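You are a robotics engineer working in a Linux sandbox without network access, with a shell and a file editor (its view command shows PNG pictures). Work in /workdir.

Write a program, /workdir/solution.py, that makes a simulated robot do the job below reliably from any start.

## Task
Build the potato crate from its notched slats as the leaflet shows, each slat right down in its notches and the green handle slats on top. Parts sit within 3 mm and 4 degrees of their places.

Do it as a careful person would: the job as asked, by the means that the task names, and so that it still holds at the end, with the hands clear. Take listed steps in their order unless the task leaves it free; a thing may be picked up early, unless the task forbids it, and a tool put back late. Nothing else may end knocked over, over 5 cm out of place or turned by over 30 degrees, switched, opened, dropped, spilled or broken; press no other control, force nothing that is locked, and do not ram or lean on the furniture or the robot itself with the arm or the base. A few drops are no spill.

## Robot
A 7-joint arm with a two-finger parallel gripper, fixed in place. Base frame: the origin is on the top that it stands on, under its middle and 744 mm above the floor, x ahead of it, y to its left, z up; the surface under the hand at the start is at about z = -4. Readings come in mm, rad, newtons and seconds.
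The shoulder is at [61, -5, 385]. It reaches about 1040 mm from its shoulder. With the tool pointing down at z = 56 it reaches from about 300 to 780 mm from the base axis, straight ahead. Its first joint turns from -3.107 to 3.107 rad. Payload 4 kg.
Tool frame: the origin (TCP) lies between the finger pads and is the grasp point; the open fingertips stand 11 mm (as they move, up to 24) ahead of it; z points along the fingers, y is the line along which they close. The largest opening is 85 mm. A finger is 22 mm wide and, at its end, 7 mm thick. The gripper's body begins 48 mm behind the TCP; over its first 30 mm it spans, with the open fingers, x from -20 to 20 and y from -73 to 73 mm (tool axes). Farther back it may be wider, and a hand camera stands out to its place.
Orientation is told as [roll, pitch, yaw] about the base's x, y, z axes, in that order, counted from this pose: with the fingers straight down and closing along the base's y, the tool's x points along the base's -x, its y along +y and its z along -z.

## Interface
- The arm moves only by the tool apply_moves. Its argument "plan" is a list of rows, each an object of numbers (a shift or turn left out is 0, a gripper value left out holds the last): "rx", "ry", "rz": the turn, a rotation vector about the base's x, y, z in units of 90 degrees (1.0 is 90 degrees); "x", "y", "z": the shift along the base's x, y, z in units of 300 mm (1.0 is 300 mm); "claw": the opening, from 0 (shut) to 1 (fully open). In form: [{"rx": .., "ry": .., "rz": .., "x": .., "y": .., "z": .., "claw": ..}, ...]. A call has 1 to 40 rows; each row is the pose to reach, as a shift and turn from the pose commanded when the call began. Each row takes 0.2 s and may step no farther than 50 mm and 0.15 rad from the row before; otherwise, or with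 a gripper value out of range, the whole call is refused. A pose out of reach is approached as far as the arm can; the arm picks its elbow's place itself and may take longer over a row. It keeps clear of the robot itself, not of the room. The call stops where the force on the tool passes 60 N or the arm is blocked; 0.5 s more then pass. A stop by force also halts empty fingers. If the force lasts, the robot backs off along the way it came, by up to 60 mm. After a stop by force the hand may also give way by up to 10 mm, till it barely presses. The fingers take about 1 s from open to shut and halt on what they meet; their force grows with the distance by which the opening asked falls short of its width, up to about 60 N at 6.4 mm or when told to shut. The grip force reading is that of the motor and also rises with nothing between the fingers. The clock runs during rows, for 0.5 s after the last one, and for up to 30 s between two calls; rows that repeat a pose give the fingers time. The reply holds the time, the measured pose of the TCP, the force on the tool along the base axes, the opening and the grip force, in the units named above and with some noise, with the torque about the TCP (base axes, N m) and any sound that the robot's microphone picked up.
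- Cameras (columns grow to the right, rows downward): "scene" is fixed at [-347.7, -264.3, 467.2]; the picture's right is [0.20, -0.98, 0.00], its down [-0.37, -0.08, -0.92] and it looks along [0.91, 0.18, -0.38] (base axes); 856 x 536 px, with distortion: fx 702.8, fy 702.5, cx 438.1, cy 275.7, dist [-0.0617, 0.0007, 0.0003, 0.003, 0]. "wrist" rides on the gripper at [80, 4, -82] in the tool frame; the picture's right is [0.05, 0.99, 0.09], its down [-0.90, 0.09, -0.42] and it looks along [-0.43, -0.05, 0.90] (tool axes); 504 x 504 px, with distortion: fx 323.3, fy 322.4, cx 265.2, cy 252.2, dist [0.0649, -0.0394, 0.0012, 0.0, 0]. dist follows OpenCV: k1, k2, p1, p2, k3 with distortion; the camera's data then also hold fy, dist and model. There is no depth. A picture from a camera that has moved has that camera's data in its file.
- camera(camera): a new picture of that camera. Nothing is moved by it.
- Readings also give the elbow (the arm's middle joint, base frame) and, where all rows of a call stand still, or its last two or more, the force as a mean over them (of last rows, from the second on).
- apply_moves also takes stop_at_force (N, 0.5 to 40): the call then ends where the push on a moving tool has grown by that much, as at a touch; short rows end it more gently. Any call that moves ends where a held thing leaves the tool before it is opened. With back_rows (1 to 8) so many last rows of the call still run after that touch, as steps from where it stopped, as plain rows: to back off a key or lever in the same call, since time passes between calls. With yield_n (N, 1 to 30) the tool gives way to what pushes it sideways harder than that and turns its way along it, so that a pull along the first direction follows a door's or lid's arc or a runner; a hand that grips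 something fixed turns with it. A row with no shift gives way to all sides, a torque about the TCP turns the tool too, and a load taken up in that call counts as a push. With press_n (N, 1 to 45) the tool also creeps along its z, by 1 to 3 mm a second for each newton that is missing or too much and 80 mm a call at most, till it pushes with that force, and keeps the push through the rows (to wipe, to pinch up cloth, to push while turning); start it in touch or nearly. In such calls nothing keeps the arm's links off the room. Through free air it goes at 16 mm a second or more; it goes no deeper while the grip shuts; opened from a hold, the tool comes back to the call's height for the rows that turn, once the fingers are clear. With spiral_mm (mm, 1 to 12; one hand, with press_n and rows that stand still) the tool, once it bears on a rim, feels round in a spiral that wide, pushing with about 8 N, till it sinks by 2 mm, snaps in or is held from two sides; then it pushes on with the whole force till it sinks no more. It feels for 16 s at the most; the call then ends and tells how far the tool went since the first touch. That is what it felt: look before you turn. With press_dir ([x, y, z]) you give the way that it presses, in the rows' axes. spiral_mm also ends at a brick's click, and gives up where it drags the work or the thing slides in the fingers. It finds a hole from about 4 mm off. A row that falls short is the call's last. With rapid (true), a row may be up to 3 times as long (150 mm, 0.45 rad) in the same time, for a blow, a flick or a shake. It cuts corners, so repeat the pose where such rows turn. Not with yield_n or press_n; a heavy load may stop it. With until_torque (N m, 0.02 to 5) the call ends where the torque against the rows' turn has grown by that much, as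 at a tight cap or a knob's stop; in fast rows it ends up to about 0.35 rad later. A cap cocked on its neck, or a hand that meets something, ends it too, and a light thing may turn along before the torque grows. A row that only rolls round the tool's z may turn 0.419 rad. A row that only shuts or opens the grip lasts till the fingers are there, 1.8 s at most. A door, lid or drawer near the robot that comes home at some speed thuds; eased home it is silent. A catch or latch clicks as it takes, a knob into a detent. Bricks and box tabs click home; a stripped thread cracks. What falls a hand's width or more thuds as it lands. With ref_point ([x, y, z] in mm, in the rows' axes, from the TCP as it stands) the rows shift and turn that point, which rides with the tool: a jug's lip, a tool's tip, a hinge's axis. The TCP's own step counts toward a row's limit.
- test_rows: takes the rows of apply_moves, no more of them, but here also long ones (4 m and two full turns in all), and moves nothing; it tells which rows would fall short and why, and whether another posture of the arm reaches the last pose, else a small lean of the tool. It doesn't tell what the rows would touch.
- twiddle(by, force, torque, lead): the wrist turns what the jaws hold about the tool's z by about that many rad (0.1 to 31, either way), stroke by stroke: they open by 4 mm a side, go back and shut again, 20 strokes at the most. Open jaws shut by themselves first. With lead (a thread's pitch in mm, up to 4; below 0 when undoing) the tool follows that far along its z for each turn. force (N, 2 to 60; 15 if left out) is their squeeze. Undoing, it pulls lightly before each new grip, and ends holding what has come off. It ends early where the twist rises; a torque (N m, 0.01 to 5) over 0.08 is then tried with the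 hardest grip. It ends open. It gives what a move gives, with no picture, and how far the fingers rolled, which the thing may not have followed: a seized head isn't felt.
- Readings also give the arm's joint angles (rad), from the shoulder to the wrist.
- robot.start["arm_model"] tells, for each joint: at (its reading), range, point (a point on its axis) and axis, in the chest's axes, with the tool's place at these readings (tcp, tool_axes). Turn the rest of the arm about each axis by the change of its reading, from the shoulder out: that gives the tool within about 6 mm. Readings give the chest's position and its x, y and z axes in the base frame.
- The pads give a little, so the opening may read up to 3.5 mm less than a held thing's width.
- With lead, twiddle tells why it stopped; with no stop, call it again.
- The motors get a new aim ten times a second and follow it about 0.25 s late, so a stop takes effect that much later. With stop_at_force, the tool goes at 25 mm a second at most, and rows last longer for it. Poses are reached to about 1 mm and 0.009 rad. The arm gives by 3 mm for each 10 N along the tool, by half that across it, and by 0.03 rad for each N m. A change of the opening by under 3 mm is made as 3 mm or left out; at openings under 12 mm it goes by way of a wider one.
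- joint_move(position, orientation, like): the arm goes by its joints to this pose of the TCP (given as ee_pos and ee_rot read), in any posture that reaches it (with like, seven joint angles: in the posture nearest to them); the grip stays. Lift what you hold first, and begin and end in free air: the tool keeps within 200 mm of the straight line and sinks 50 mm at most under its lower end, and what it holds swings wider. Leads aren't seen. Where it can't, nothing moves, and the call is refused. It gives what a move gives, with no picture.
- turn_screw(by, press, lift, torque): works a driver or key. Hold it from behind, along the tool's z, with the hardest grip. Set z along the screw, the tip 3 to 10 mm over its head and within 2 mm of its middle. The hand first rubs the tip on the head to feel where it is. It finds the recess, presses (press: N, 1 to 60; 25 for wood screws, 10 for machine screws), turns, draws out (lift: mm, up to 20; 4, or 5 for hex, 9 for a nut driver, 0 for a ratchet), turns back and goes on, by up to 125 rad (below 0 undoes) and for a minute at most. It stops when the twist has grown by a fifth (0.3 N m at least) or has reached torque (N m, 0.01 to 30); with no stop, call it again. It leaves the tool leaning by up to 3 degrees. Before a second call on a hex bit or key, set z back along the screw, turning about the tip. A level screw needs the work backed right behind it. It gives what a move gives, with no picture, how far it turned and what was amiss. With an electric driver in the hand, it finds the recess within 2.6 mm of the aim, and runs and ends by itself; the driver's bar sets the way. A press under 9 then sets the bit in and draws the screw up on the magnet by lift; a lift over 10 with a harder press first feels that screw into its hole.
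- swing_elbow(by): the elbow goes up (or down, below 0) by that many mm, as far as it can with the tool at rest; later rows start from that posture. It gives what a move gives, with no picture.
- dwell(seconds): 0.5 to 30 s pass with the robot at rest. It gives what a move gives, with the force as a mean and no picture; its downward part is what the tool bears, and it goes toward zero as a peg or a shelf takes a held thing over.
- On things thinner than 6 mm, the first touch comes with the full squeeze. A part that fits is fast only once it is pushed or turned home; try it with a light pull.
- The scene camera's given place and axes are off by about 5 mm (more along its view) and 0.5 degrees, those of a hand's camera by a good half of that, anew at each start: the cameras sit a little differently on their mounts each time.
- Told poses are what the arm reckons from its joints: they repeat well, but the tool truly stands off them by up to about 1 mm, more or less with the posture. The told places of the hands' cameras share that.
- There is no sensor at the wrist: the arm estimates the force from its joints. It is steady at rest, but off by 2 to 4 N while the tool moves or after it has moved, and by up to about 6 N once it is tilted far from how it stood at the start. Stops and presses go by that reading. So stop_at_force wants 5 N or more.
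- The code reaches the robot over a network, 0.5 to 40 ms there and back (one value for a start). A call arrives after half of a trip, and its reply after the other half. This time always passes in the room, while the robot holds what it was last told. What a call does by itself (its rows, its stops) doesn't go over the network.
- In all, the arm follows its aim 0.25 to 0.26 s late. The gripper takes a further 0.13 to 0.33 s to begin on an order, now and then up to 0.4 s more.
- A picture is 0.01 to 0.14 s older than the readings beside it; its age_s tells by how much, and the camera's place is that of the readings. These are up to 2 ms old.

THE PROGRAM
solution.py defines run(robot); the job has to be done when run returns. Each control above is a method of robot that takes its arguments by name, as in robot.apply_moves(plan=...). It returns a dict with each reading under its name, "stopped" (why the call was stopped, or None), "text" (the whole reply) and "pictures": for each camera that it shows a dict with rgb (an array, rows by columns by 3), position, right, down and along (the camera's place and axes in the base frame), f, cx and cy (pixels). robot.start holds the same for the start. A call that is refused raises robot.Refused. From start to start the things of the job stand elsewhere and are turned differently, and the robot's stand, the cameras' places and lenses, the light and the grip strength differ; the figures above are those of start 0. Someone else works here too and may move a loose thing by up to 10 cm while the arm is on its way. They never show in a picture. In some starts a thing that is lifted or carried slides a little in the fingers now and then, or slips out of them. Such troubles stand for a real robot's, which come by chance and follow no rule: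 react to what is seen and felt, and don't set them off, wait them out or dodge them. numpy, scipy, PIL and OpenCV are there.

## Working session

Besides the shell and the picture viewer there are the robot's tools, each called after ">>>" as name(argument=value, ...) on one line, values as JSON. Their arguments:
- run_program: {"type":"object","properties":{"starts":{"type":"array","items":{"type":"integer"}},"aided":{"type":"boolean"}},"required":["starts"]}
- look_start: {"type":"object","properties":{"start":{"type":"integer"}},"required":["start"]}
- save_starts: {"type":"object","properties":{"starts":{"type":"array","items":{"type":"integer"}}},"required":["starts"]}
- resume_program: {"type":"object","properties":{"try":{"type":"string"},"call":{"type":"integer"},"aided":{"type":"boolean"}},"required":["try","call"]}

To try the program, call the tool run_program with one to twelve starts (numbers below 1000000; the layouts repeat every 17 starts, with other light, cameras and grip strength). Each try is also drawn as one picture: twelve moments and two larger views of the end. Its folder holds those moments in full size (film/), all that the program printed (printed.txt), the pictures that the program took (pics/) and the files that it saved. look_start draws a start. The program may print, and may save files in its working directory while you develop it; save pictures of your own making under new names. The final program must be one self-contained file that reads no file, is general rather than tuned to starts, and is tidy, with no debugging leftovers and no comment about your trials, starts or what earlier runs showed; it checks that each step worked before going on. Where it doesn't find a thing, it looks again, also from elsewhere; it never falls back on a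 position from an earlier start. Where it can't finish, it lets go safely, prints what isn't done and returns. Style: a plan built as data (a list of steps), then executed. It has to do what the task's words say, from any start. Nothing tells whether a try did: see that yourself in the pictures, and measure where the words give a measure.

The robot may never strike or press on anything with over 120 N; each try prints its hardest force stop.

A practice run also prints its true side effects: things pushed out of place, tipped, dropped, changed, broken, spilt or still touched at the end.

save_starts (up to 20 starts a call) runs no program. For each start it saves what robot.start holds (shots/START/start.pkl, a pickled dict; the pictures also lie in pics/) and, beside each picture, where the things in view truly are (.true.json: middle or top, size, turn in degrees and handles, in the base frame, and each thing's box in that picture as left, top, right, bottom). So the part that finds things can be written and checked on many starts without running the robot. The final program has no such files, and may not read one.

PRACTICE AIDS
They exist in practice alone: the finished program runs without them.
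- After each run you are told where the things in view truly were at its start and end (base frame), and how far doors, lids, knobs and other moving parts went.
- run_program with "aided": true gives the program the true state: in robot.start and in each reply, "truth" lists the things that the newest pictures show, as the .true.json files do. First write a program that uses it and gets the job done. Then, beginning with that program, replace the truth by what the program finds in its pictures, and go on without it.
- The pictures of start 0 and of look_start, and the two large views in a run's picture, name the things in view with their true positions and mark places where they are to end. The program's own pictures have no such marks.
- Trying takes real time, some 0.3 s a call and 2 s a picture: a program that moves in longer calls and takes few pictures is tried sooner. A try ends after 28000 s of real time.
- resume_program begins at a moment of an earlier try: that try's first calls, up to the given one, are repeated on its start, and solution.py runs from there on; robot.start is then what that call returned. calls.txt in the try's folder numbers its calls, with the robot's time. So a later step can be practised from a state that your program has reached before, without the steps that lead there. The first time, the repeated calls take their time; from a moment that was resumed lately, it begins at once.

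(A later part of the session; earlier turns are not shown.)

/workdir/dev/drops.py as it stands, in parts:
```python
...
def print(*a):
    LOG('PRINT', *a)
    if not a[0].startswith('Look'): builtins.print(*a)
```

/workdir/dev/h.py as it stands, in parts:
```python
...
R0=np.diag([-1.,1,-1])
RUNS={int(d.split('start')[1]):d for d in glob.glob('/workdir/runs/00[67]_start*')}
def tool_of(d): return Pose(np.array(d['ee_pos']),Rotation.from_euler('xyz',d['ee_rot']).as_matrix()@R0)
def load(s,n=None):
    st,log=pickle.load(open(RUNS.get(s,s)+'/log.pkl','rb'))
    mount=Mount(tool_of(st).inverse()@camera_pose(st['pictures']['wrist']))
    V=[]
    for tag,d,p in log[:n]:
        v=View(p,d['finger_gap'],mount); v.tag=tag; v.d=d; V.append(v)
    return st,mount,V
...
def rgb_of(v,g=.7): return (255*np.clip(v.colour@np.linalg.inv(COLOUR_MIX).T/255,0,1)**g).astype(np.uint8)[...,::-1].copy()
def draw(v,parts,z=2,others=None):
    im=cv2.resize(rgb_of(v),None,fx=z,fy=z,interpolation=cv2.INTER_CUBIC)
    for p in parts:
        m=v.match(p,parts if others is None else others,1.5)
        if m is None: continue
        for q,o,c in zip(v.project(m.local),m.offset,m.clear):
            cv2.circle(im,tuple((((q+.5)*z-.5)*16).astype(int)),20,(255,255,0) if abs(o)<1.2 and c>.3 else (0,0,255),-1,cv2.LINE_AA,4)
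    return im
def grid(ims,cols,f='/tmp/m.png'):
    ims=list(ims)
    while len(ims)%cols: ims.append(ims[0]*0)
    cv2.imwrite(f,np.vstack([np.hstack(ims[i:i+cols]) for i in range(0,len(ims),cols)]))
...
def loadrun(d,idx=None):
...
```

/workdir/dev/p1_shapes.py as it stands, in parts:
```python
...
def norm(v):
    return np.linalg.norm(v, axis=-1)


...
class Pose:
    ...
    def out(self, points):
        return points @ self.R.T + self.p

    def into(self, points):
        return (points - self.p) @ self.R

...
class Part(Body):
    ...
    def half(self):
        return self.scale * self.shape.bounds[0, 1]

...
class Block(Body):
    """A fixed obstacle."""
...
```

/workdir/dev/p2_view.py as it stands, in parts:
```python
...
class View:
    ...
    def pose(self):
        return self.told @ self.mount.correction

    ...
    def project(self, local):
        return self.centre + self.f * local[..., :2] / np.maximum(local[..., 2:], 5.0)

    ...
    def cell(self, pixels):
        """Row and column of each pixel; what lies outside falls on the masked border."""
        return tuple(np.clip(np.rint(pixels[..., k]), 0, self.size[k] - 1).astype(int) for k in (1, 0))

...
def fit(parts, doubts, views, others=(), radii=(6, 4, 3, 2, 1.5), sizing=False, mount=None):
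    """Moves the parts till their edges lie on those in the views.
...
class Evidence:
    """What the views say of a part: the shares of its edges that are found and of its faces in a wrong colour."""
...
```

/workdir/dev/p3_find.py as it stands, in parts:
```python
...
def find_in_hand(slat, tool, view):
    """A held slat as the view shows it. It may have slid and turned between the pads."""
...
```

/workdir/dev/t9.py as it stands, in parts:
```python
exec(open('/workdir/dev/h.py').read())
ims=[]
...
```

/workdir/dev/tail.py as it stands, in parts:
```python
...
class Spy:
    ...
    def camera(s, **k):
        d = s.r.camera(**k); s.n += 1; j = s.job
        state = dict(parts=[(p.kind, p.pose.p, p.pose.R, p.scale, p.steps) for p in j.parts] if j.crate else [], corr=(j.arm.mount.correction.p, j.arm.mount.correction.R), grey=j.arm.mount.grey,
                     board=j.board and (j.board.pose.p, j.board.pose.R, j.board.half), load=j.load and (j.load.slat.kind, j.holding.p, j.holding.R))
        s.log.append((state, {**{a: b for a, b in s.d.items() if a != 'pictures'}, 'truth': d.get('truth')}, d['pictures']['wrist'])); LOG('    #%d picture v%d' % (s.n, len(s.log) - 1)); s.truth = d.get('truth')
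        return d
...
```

```bash
cd /workdir && cat > dev/t11.py <<'E'
exec(open('/workdir/dev/h.py').read())
ims=[]
for d in sys.argv[1:]:
    st,log=pickle.load(open('/workdir/runs/'+d+'/log.pkl','rb'))
    ks=[k for k,(s,r,p) in enumerate(log) if s['load'] and r['finger_gap']>30]
    V=loadrun(d,ks)
    for k,v in V.items():
        h=v.held[0]; f=find_in_hand(h,v.tool,v)
        g=replace(f); fit([g],[(10,10,.7,.01,.01,.3)],[v],radii=(3,2,1.5,1,1,.7))
        near=lambda T:min(T or [{'centre':[0,0,0]}],key=lambda t:norm(np.array(t['centre'])-h.pose.p))
        t=near(v.d['truth']); after=near(log[k+1][1]['truth'])
        tilt=lambda s:np.degrees(np.arcsin(s.pose.R[2,1])).round(1)
        print(d,k,h.kind,'tilt',tilt(f),tilt(g),Evidence(g,[v],tolerance=.5),'true',t['tilt'],h.pose.into(np.array(t['centre'])).round(1),'est',h.pose.into(g.pose.p).round(1),'after z',after['centre'][2])
        if after['centre'][2]<60: ims.append(cv2.resize(draw(v,[f],1.3),(600,600)))
grid(ims[:3],3)
E
OMP_NUM_THREADS=1 python dev/t11.py 013_start34 013_start20 013_start22
```

```text
013_start34 67 long tilt 0.9 0.9 <n58 e0.88 x0.74 c0.00 s47> true 90 [0.4 0.2 0.9] est [ 0.4  0.2 -0.5] after z 3.0
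013_start34 79 long tilt 3.2 7.7 <n49 e0.78 x0.64 c0.00 s34> true 90 [ 3.  -7.4  0.5] est [ 3.1 -7.7  0.4] after z 14.0
013_start34 107 long tilt 0.5 0.5 <n59 e0.88 x0.78 c0.00 s49> true 89 [1.3 0.2 0.4] est [ 0.9 -0.2 -0.4] after z 131.0
013_start34 135 handle tilt -0.1 -0.1 <n76 e0.87 x0.88 c0.00 s68> true 90 [-0.2 -1.  -0.4] est [ 0.  -0.4 -0.7] after z 95.0
013_start34 148 handle tilt 0.0 0.0 <n73 e0.87 x0.89 c0.00 s65> true 90 [-0.2  0.1  0.5] est [ 0.2 -0.3  0.6] after z 95.0
013_start20 109 long tilt 2.7 6.0 <n47 e0.80 x0.58 c0.00 s32> true 90 [ 1.8 -4.8  0. ] est [ 1.5 -5.6  0.8] after z 79.0
013_start20 129 long tilt -0.2 -0.1 <n62 e0.86 x0.70 c0.00 s48> true 90 [ 2.7 -0.7  0.5] est [ 2.5 -0.5 -0.7] after z 150.0
013_start20 130 long tilt 0.3 0.3 <n62 e0.87 x0.73 c0.00 s49> true 90 [0.3 0.2 0.9] est [ 0.1  0.1 -0. ] after z 121.0
013_start20 150 long tilt 1.8 2.5 <n31 e0.70 x0.33 c0.00 s17> true 90 [ 1.9 -2.4 -0.3] est [32.1 -1.3  0.4] after z 121.0
013_start22 85 long tilt 0.7 1.0 <n44 e0.57 x0.29 c0.00 s15> true 90 [-1.6 -0.3  0.3] est [-0.6 -0.7  0.1] after z 137.0
013_start22 106 long tilt -1.1 -0.7 <n44 e0.75 x0.55 c0.00 s29> true 90 [ 1.2 -1.3 -0.3] est [ 0.6 -1.4  0.2] after z 137.0
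013_start22 167 handle tilt -0.1 -0.1 <n77 e0.81 x0.80 c0.00 s61> true 89 [-0.1  0.9  0.8] est [ 0.6  0.6 -0.3] after z 100.0
013_start22 188 handle tilt -0.2 -0.2 <n77 e0.84 x0.79 c0.00 s63> true 90 [-0.5  1.1  1. ] est [ 0.1  0.9 -0.3] after z 100.0
```

View /tmp/m.png

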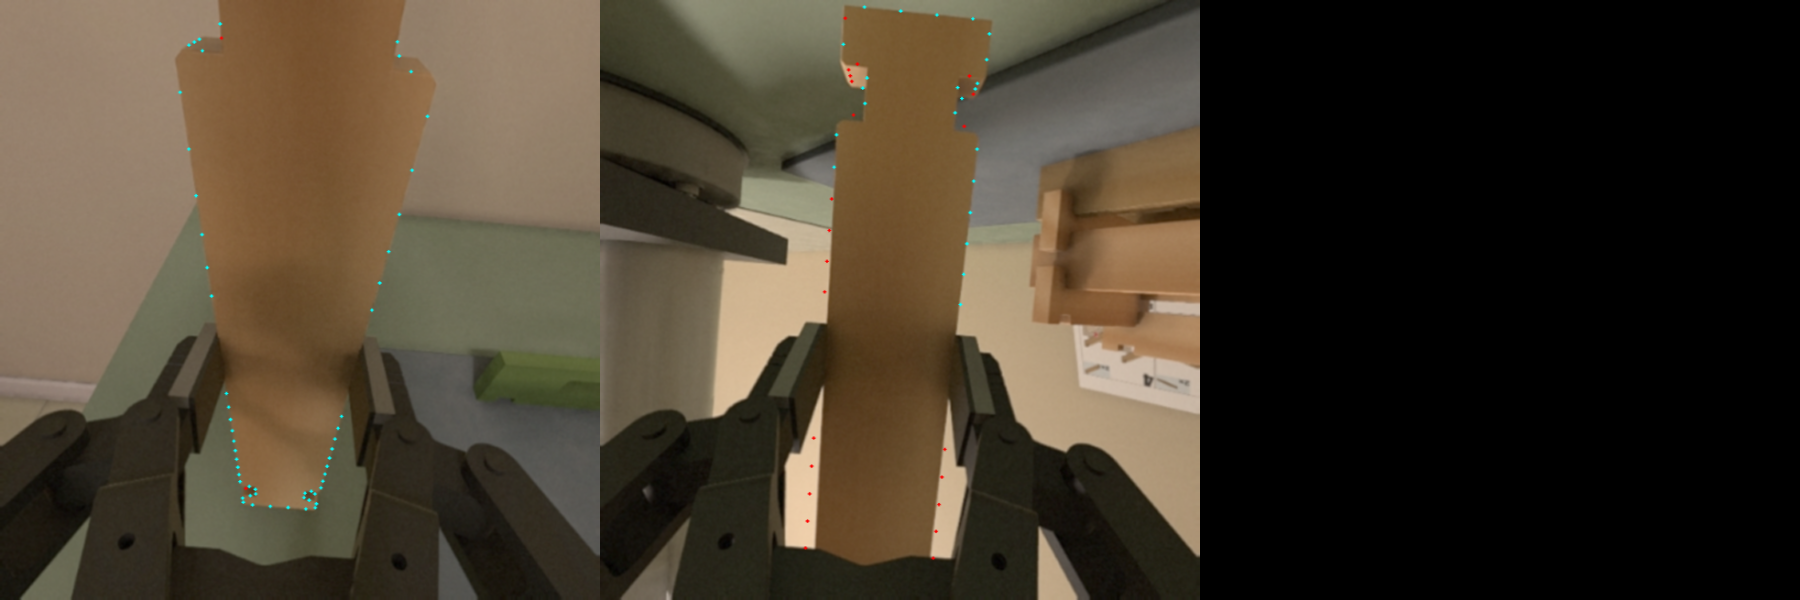

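```bash
cd /workdir && cat > solution.py <<'E'
import numpy as np,pickle
def run(robot):
    L=[]
    def snap(tag):
        d=robot.camera(camera='wrist'); L.append(d['pictures']['wrist'])
        print(tag,[(t['centre'],t['yaw'],t['tilt'],t['foot_top_z']) for t in d['truth'] if t['name']=='long slat' and t['centre'][1]>300])
    snap('held')
    robot.apply_moves(plan=[{'claw':56.4/85}]); snap('open')
    robot.dwell(seconds=.5); snap('later')
    robot.dwell(seconds=2); snap('later')
E
```

```text
(no output)
```

>>> resume_program(try="013_start34", call=230, aided=true)

```text
start 34: the program ran to its end; ended at 388 s after 7 calls; force stops 0; side effects: none; picture: runs/014_start34/film.png
truly, at the start (base frame, mm): slatted bottom middle [535.0, 64.0, 30.0], turned -129.0 degrees; short slat middle [783.0, 271.0, 30.0], turned -48.0 degrees; short slat middle [751.0, 242.0, 30.0], turned -48.0 degrees; long slat middle [203.0, -195.0, 3.0], turned 129.0 degrees; long slat middle [324.0, -135.0, 30.0], turned 146.0 degrees; short slat middle [700.0, 242.0, 30.0], turned 127.0 degrees; short slat middle [686.0, 184.0, 30.0], turned -48.0 degrees; long slat middle [370.0, -59.0, 30.0], turned -48.0 degrees; long slat middle [402.0, -30.0, 30.0], turned -48.0 degrees; handle slat middle [816.0, 300.0, 36.0], turned -48.0 degrees; handle slat middle [463.0, 171.0, 36.0], turned -138.0 degrees
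truly, at the end (base frame, mm): slatted bottom middle [535.0, 63.0, 30.0], turned -129.0 degrees; short slat middle [605.0, 148.0, 116.0], turned -39.0 degrees; short slat middle [466.0, -24.0, 116.0], turned -39.0 degrees; long slat middle [551.0, 431.0, 131.0], turned 42.0 degrees; long slat middle [593.0, 15.0, 145.0], turned -129.0 degrees; short slat middle [605.0, 149.0, 59.0], turned 141.0 degrees; short slat middle [466.0, -23.0, 59.0], turned -39.0 degrees; long slat middle [478.0, 109.0, 88.0], turned 51.0 degrees; long slat middle [593.0, 16.0, 87.0], turned 51.0 degrees; handle slat middle [816.0, 300.0, 36.0], turned -48.0 degrees; handle slat middle [418.0, 310.0, 25.0], turned -138.0 degrees; crate parts board middle [536.0, 90.0, 1.0], turned -138.0 degrees
held [([551.0, 431.0, 131.0], -138.0, 90, [-4.0, 266.0])]
open [([552.0, 432.0, 131.0], -138.0, 90, [-4.0, 266.0])]
later [([552.0, 431.0, 131.0], -138.0, 90, [-4.0, 266.0])]
later [([551.0, 431.0, 131.0], 42.0, 90, [-4.0, 266.0])]
```

```bash
cd /workdir && sed -n 228,234p runs/013_start34/calls.txt; cat > solution.py <<'E'
import numpy as np,pickle
def run(robot):
    def snap(tag):
        d=robot.camera(camera='wrist')
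        print(tag,[(t['centre'],t['yaw'],t['tilt'],t['foot_top_z']) for t in d['truth'] if t['name']=='long slat' and t['centre'][1]>300])
    snap('open')
    for k in range(4):
        r=robot.apply_moves(plan=[{'x':-10.1/300,'y':-9.1/300,'z':2.8/300}]); snap(r['ee_pos'])
    robot.dwell(seconds=2); snap('later')
E
```

```text
228 379.1 s apply_moves
229 382.2 s apply_moves
230 382.9 s apply_moves
231 384.4 s apply_moves
232 385.7 s apply_moves
233 391.1 s apply_moves
234 392.4 s apply_moves
```

>>> resume_program(try="013_start34", call=231, aided=true)

```text
start 34: the program ran to its end; ended at 390 s after 11 calls; force stops 0; side effects: none; picture: runs/015_start34/film.png
truly, at the start (base frame, mm): slatted bottom middle [535.0, 64.0, 30.0], turned -129.0 degrees; short slat middle [783.0, 271.0, 30.0], turned -48.0 degrees; short slat middle [751.0, 242.0, 30.0], turned -48.0 degrees; long slat middle [203.0, -195.0, 3.0], turned 129.0 degrees; long slat middle [324.0, -135.0, 30.0], turned 146.0 degrees; short slat middle [700.0, 242.0, 30.0], turned 127.0 degrees; short slat middle [686.0, 184.0, 30.0], turned -48.0 degrees; long slat middle [370.0, -59.0, 30.0], turned -48.0 degrees; long slat middle [402.0, -30.0, 30.0], turned -48.0 degrees; handle slat middle [816.0, 300.0, 36.0], turned -48.0 degrees; handle slat middle [463.0, 171.0, 36.0], turned -138.0 degrees
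truly, at the end (base frame, mm): slatted bottom middle [535.0, 63.0, 30.0], turned -129.0 degrees; short slat middle [605.0, 148.0, 116.0], turned -39.0 degrees; short slat middle [466.0, -24.0, 116.0], turned -39.0 degrees; long slat middle [666.0, 533.0, 3.0], turned -138.0 degrees; long slat middle [593.0, 15.0, 145.0], turned -129.0 degrees; short slat middle [605.0, 149.0, 59.0], turned 141.0 degrees; short slat middle [466.0, -23.0, 59.0], turned -39.0 degrees; long slat middle [478.0, 109.0, 88.0], turned 51.0 degrees; long slat middle [593.0, 16.0, 87.0], turned 51.0 degrees; handle slat middle [816.0, 300.0, 36.0], turned -48.0 degrees; handle slat middle [418.0, 310.0, 25.0], turned -138.0 degrees; crate parts board middle [536.0, 90.0, 1.0], turned -138.0 degrees
open [([569.0, 447.0, 130.0], -138.0, 90, [-4.0, 265.0])]
[526.7, 408.3, 152.0] [([666.0, 533.0, 4.0], -138.0, 90, [-4.0, 12.0])]
[516.7, 399.0, 155.7] [([666.0, 533.0, 3.0], -138.0, 90, [-4.0, 10.0])]
[505.9, 389.6, 158.0] [([666.0, 533.0, 3.0], -138.0, 90, [-4.0, 10.0])]
[496.3, 380.6, 161.0] [([666.0, 533.0, 3.0], -138.0, 90, [-4.0, 10.0])]
later [([666.0, 533.0, 3.0], -138.0, 90, [-4.0, 10.0])]
```

```bash
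cd /workdir && cat > dev/t12.py <<'E'
exec(open('/workdir/dev/h.py').read())
ims=[]
for d in sys.argv[1:]:
    V=loadrun(d,range(15)); b=Block(Pose(*V[14].state["board"][:2]),V[14].state["board"][2])
    xs,ys=np.meshgrid(np.arange(-750,750,2.5),np.arange(500,-500,-2.5)); P=b.pose.out(np.stack([xs,ys,0*xs-b.half[2]],-1))
    acc=[]
    for k in range(14):
        v=V[k]; c=v.cell(v.project(v.pose.into(P))); im=rgb_of(v)[c].astype(np.float32); im[v.free[c]==0]=np.nan; acc.append(im)
    im=np.nan_to_num(np.nanmedian(acc,0)).astype(np.uint8)
    for y in (100,200): cv2.line(im,(0,int((500+b.half[1]+y)/2.5)),(600,int((500+b.half[1]+y)/2.5)),(0,0,255))
    o=b.pose.into(np.zeros(3)); cv2.circle(im,(int((o[0]+750)/2.5),int((500-o[1])/2.5)),5,(0,255,255),-1); ims.append(im)
grid(ims,3)
E
OMP_NUM_THREADS=1 python dev/t12.py 013_start19 013_start20 012_start11 013_start34 012_start12 012_start16 2>/dev/null; cat > solution.py <<'E'
import numpy as np
def run(robot):
    for p,o,like in (([800,0,640],[0,1.3,np.pi],[0,.25,0,1.4,0,.2,0]),([480,0,400],[0,0,np.pi],[0,.25,0,1.55,0,1.35,0])):
        try:
            r=robot.joint_move(position=p,orientation=o,like=like); print(r['ee_pos'],r['joint angles'],r['finger_gap'])
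        except robot.Refused as e: print(e)
E
```

```text
(no output)
```

>>> resume_program(try="013_start20", call=538, aided=true)

```text
start 20: the program ran to its end; ended at 925 s after 2 calls; force stops 0; side effects: crate slat41 is still touched; crate slat40 was dropped, not set down; crate slat41 was dropped, not set down; picture: runs/016_start20/film.png
truly, at the start (base frame, mm): slatted bottom middle [536.0, 41.0, 27.0], turned -133.0 degrees; short slat middle [759.0, 250.0, 27.0], turned -49.0 degrees; short slat middle [725.0, 220.0, 27.0], turned -49.0 degrees; long slat middle [215.0, -196.0, 27.0], turned -79.0 degrees; long slat middle [295.0, -116.0, 27.0], turned -49.0 degrees; short slat middle [691.0, 191.0, 27.0], turned -49.0 degrees; short slat middle [658.0, 161.0, 27.0], turned -49.0 degrees; long slat middle [329.0, -87.0, 27.0], turned -49.0 degrees; long slat middle [363.0, -57.0, 27.0], turned -49.0 degrees; handle slat middle [793.0, 279.0, 33.0], turned -49.0 degrees; handle slat middle [433.0, 144.0, 33.0], turned -139.0 degrees; leaflet middle [700.0, -144.0, 127.0], turned -137.0 degrees
truly, at the end (base frame, mm): slatted bottom middle [537.0, 41.0, 27.0], turned -133.0 degrees; short slat middle [608.0, 115.0, 109.0], turned -43.0 degrees; short slat middle [466.0, -36.0, 109.0], turned -43.0 degrees; long slat middle [588.0, -8.0, 136.0], turned 47.0 degrees; long slat middle [588.0, -8.0, 81.0], turned 47.0 degrees; short slat middle [608.0, 116.0, 54.0], turned -43.0 degrees; short slat middle [466.0, -35.0, 54.0], turned -43.0 degrees; long slat middle [486.0, 88.0, 81.0], turned 47.0 degrees; long slat middle [486.0, 88.0, 380.0], turned -133.0 degrees; handle slat middle [793.0, 279.0, 33.0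], turned -49.0 degrees; handle slat middle [433.0, 144.0, 33.0], turned -139.0 degrees; crate parts board middle [503.0, 64.0, 0.0], turned -139.0 degrees; leaflet middle [700.0, -144.0, 127.0], turned -137.0 degrees
it found no way there; nothing moved
it found no way there; nothing moved
```

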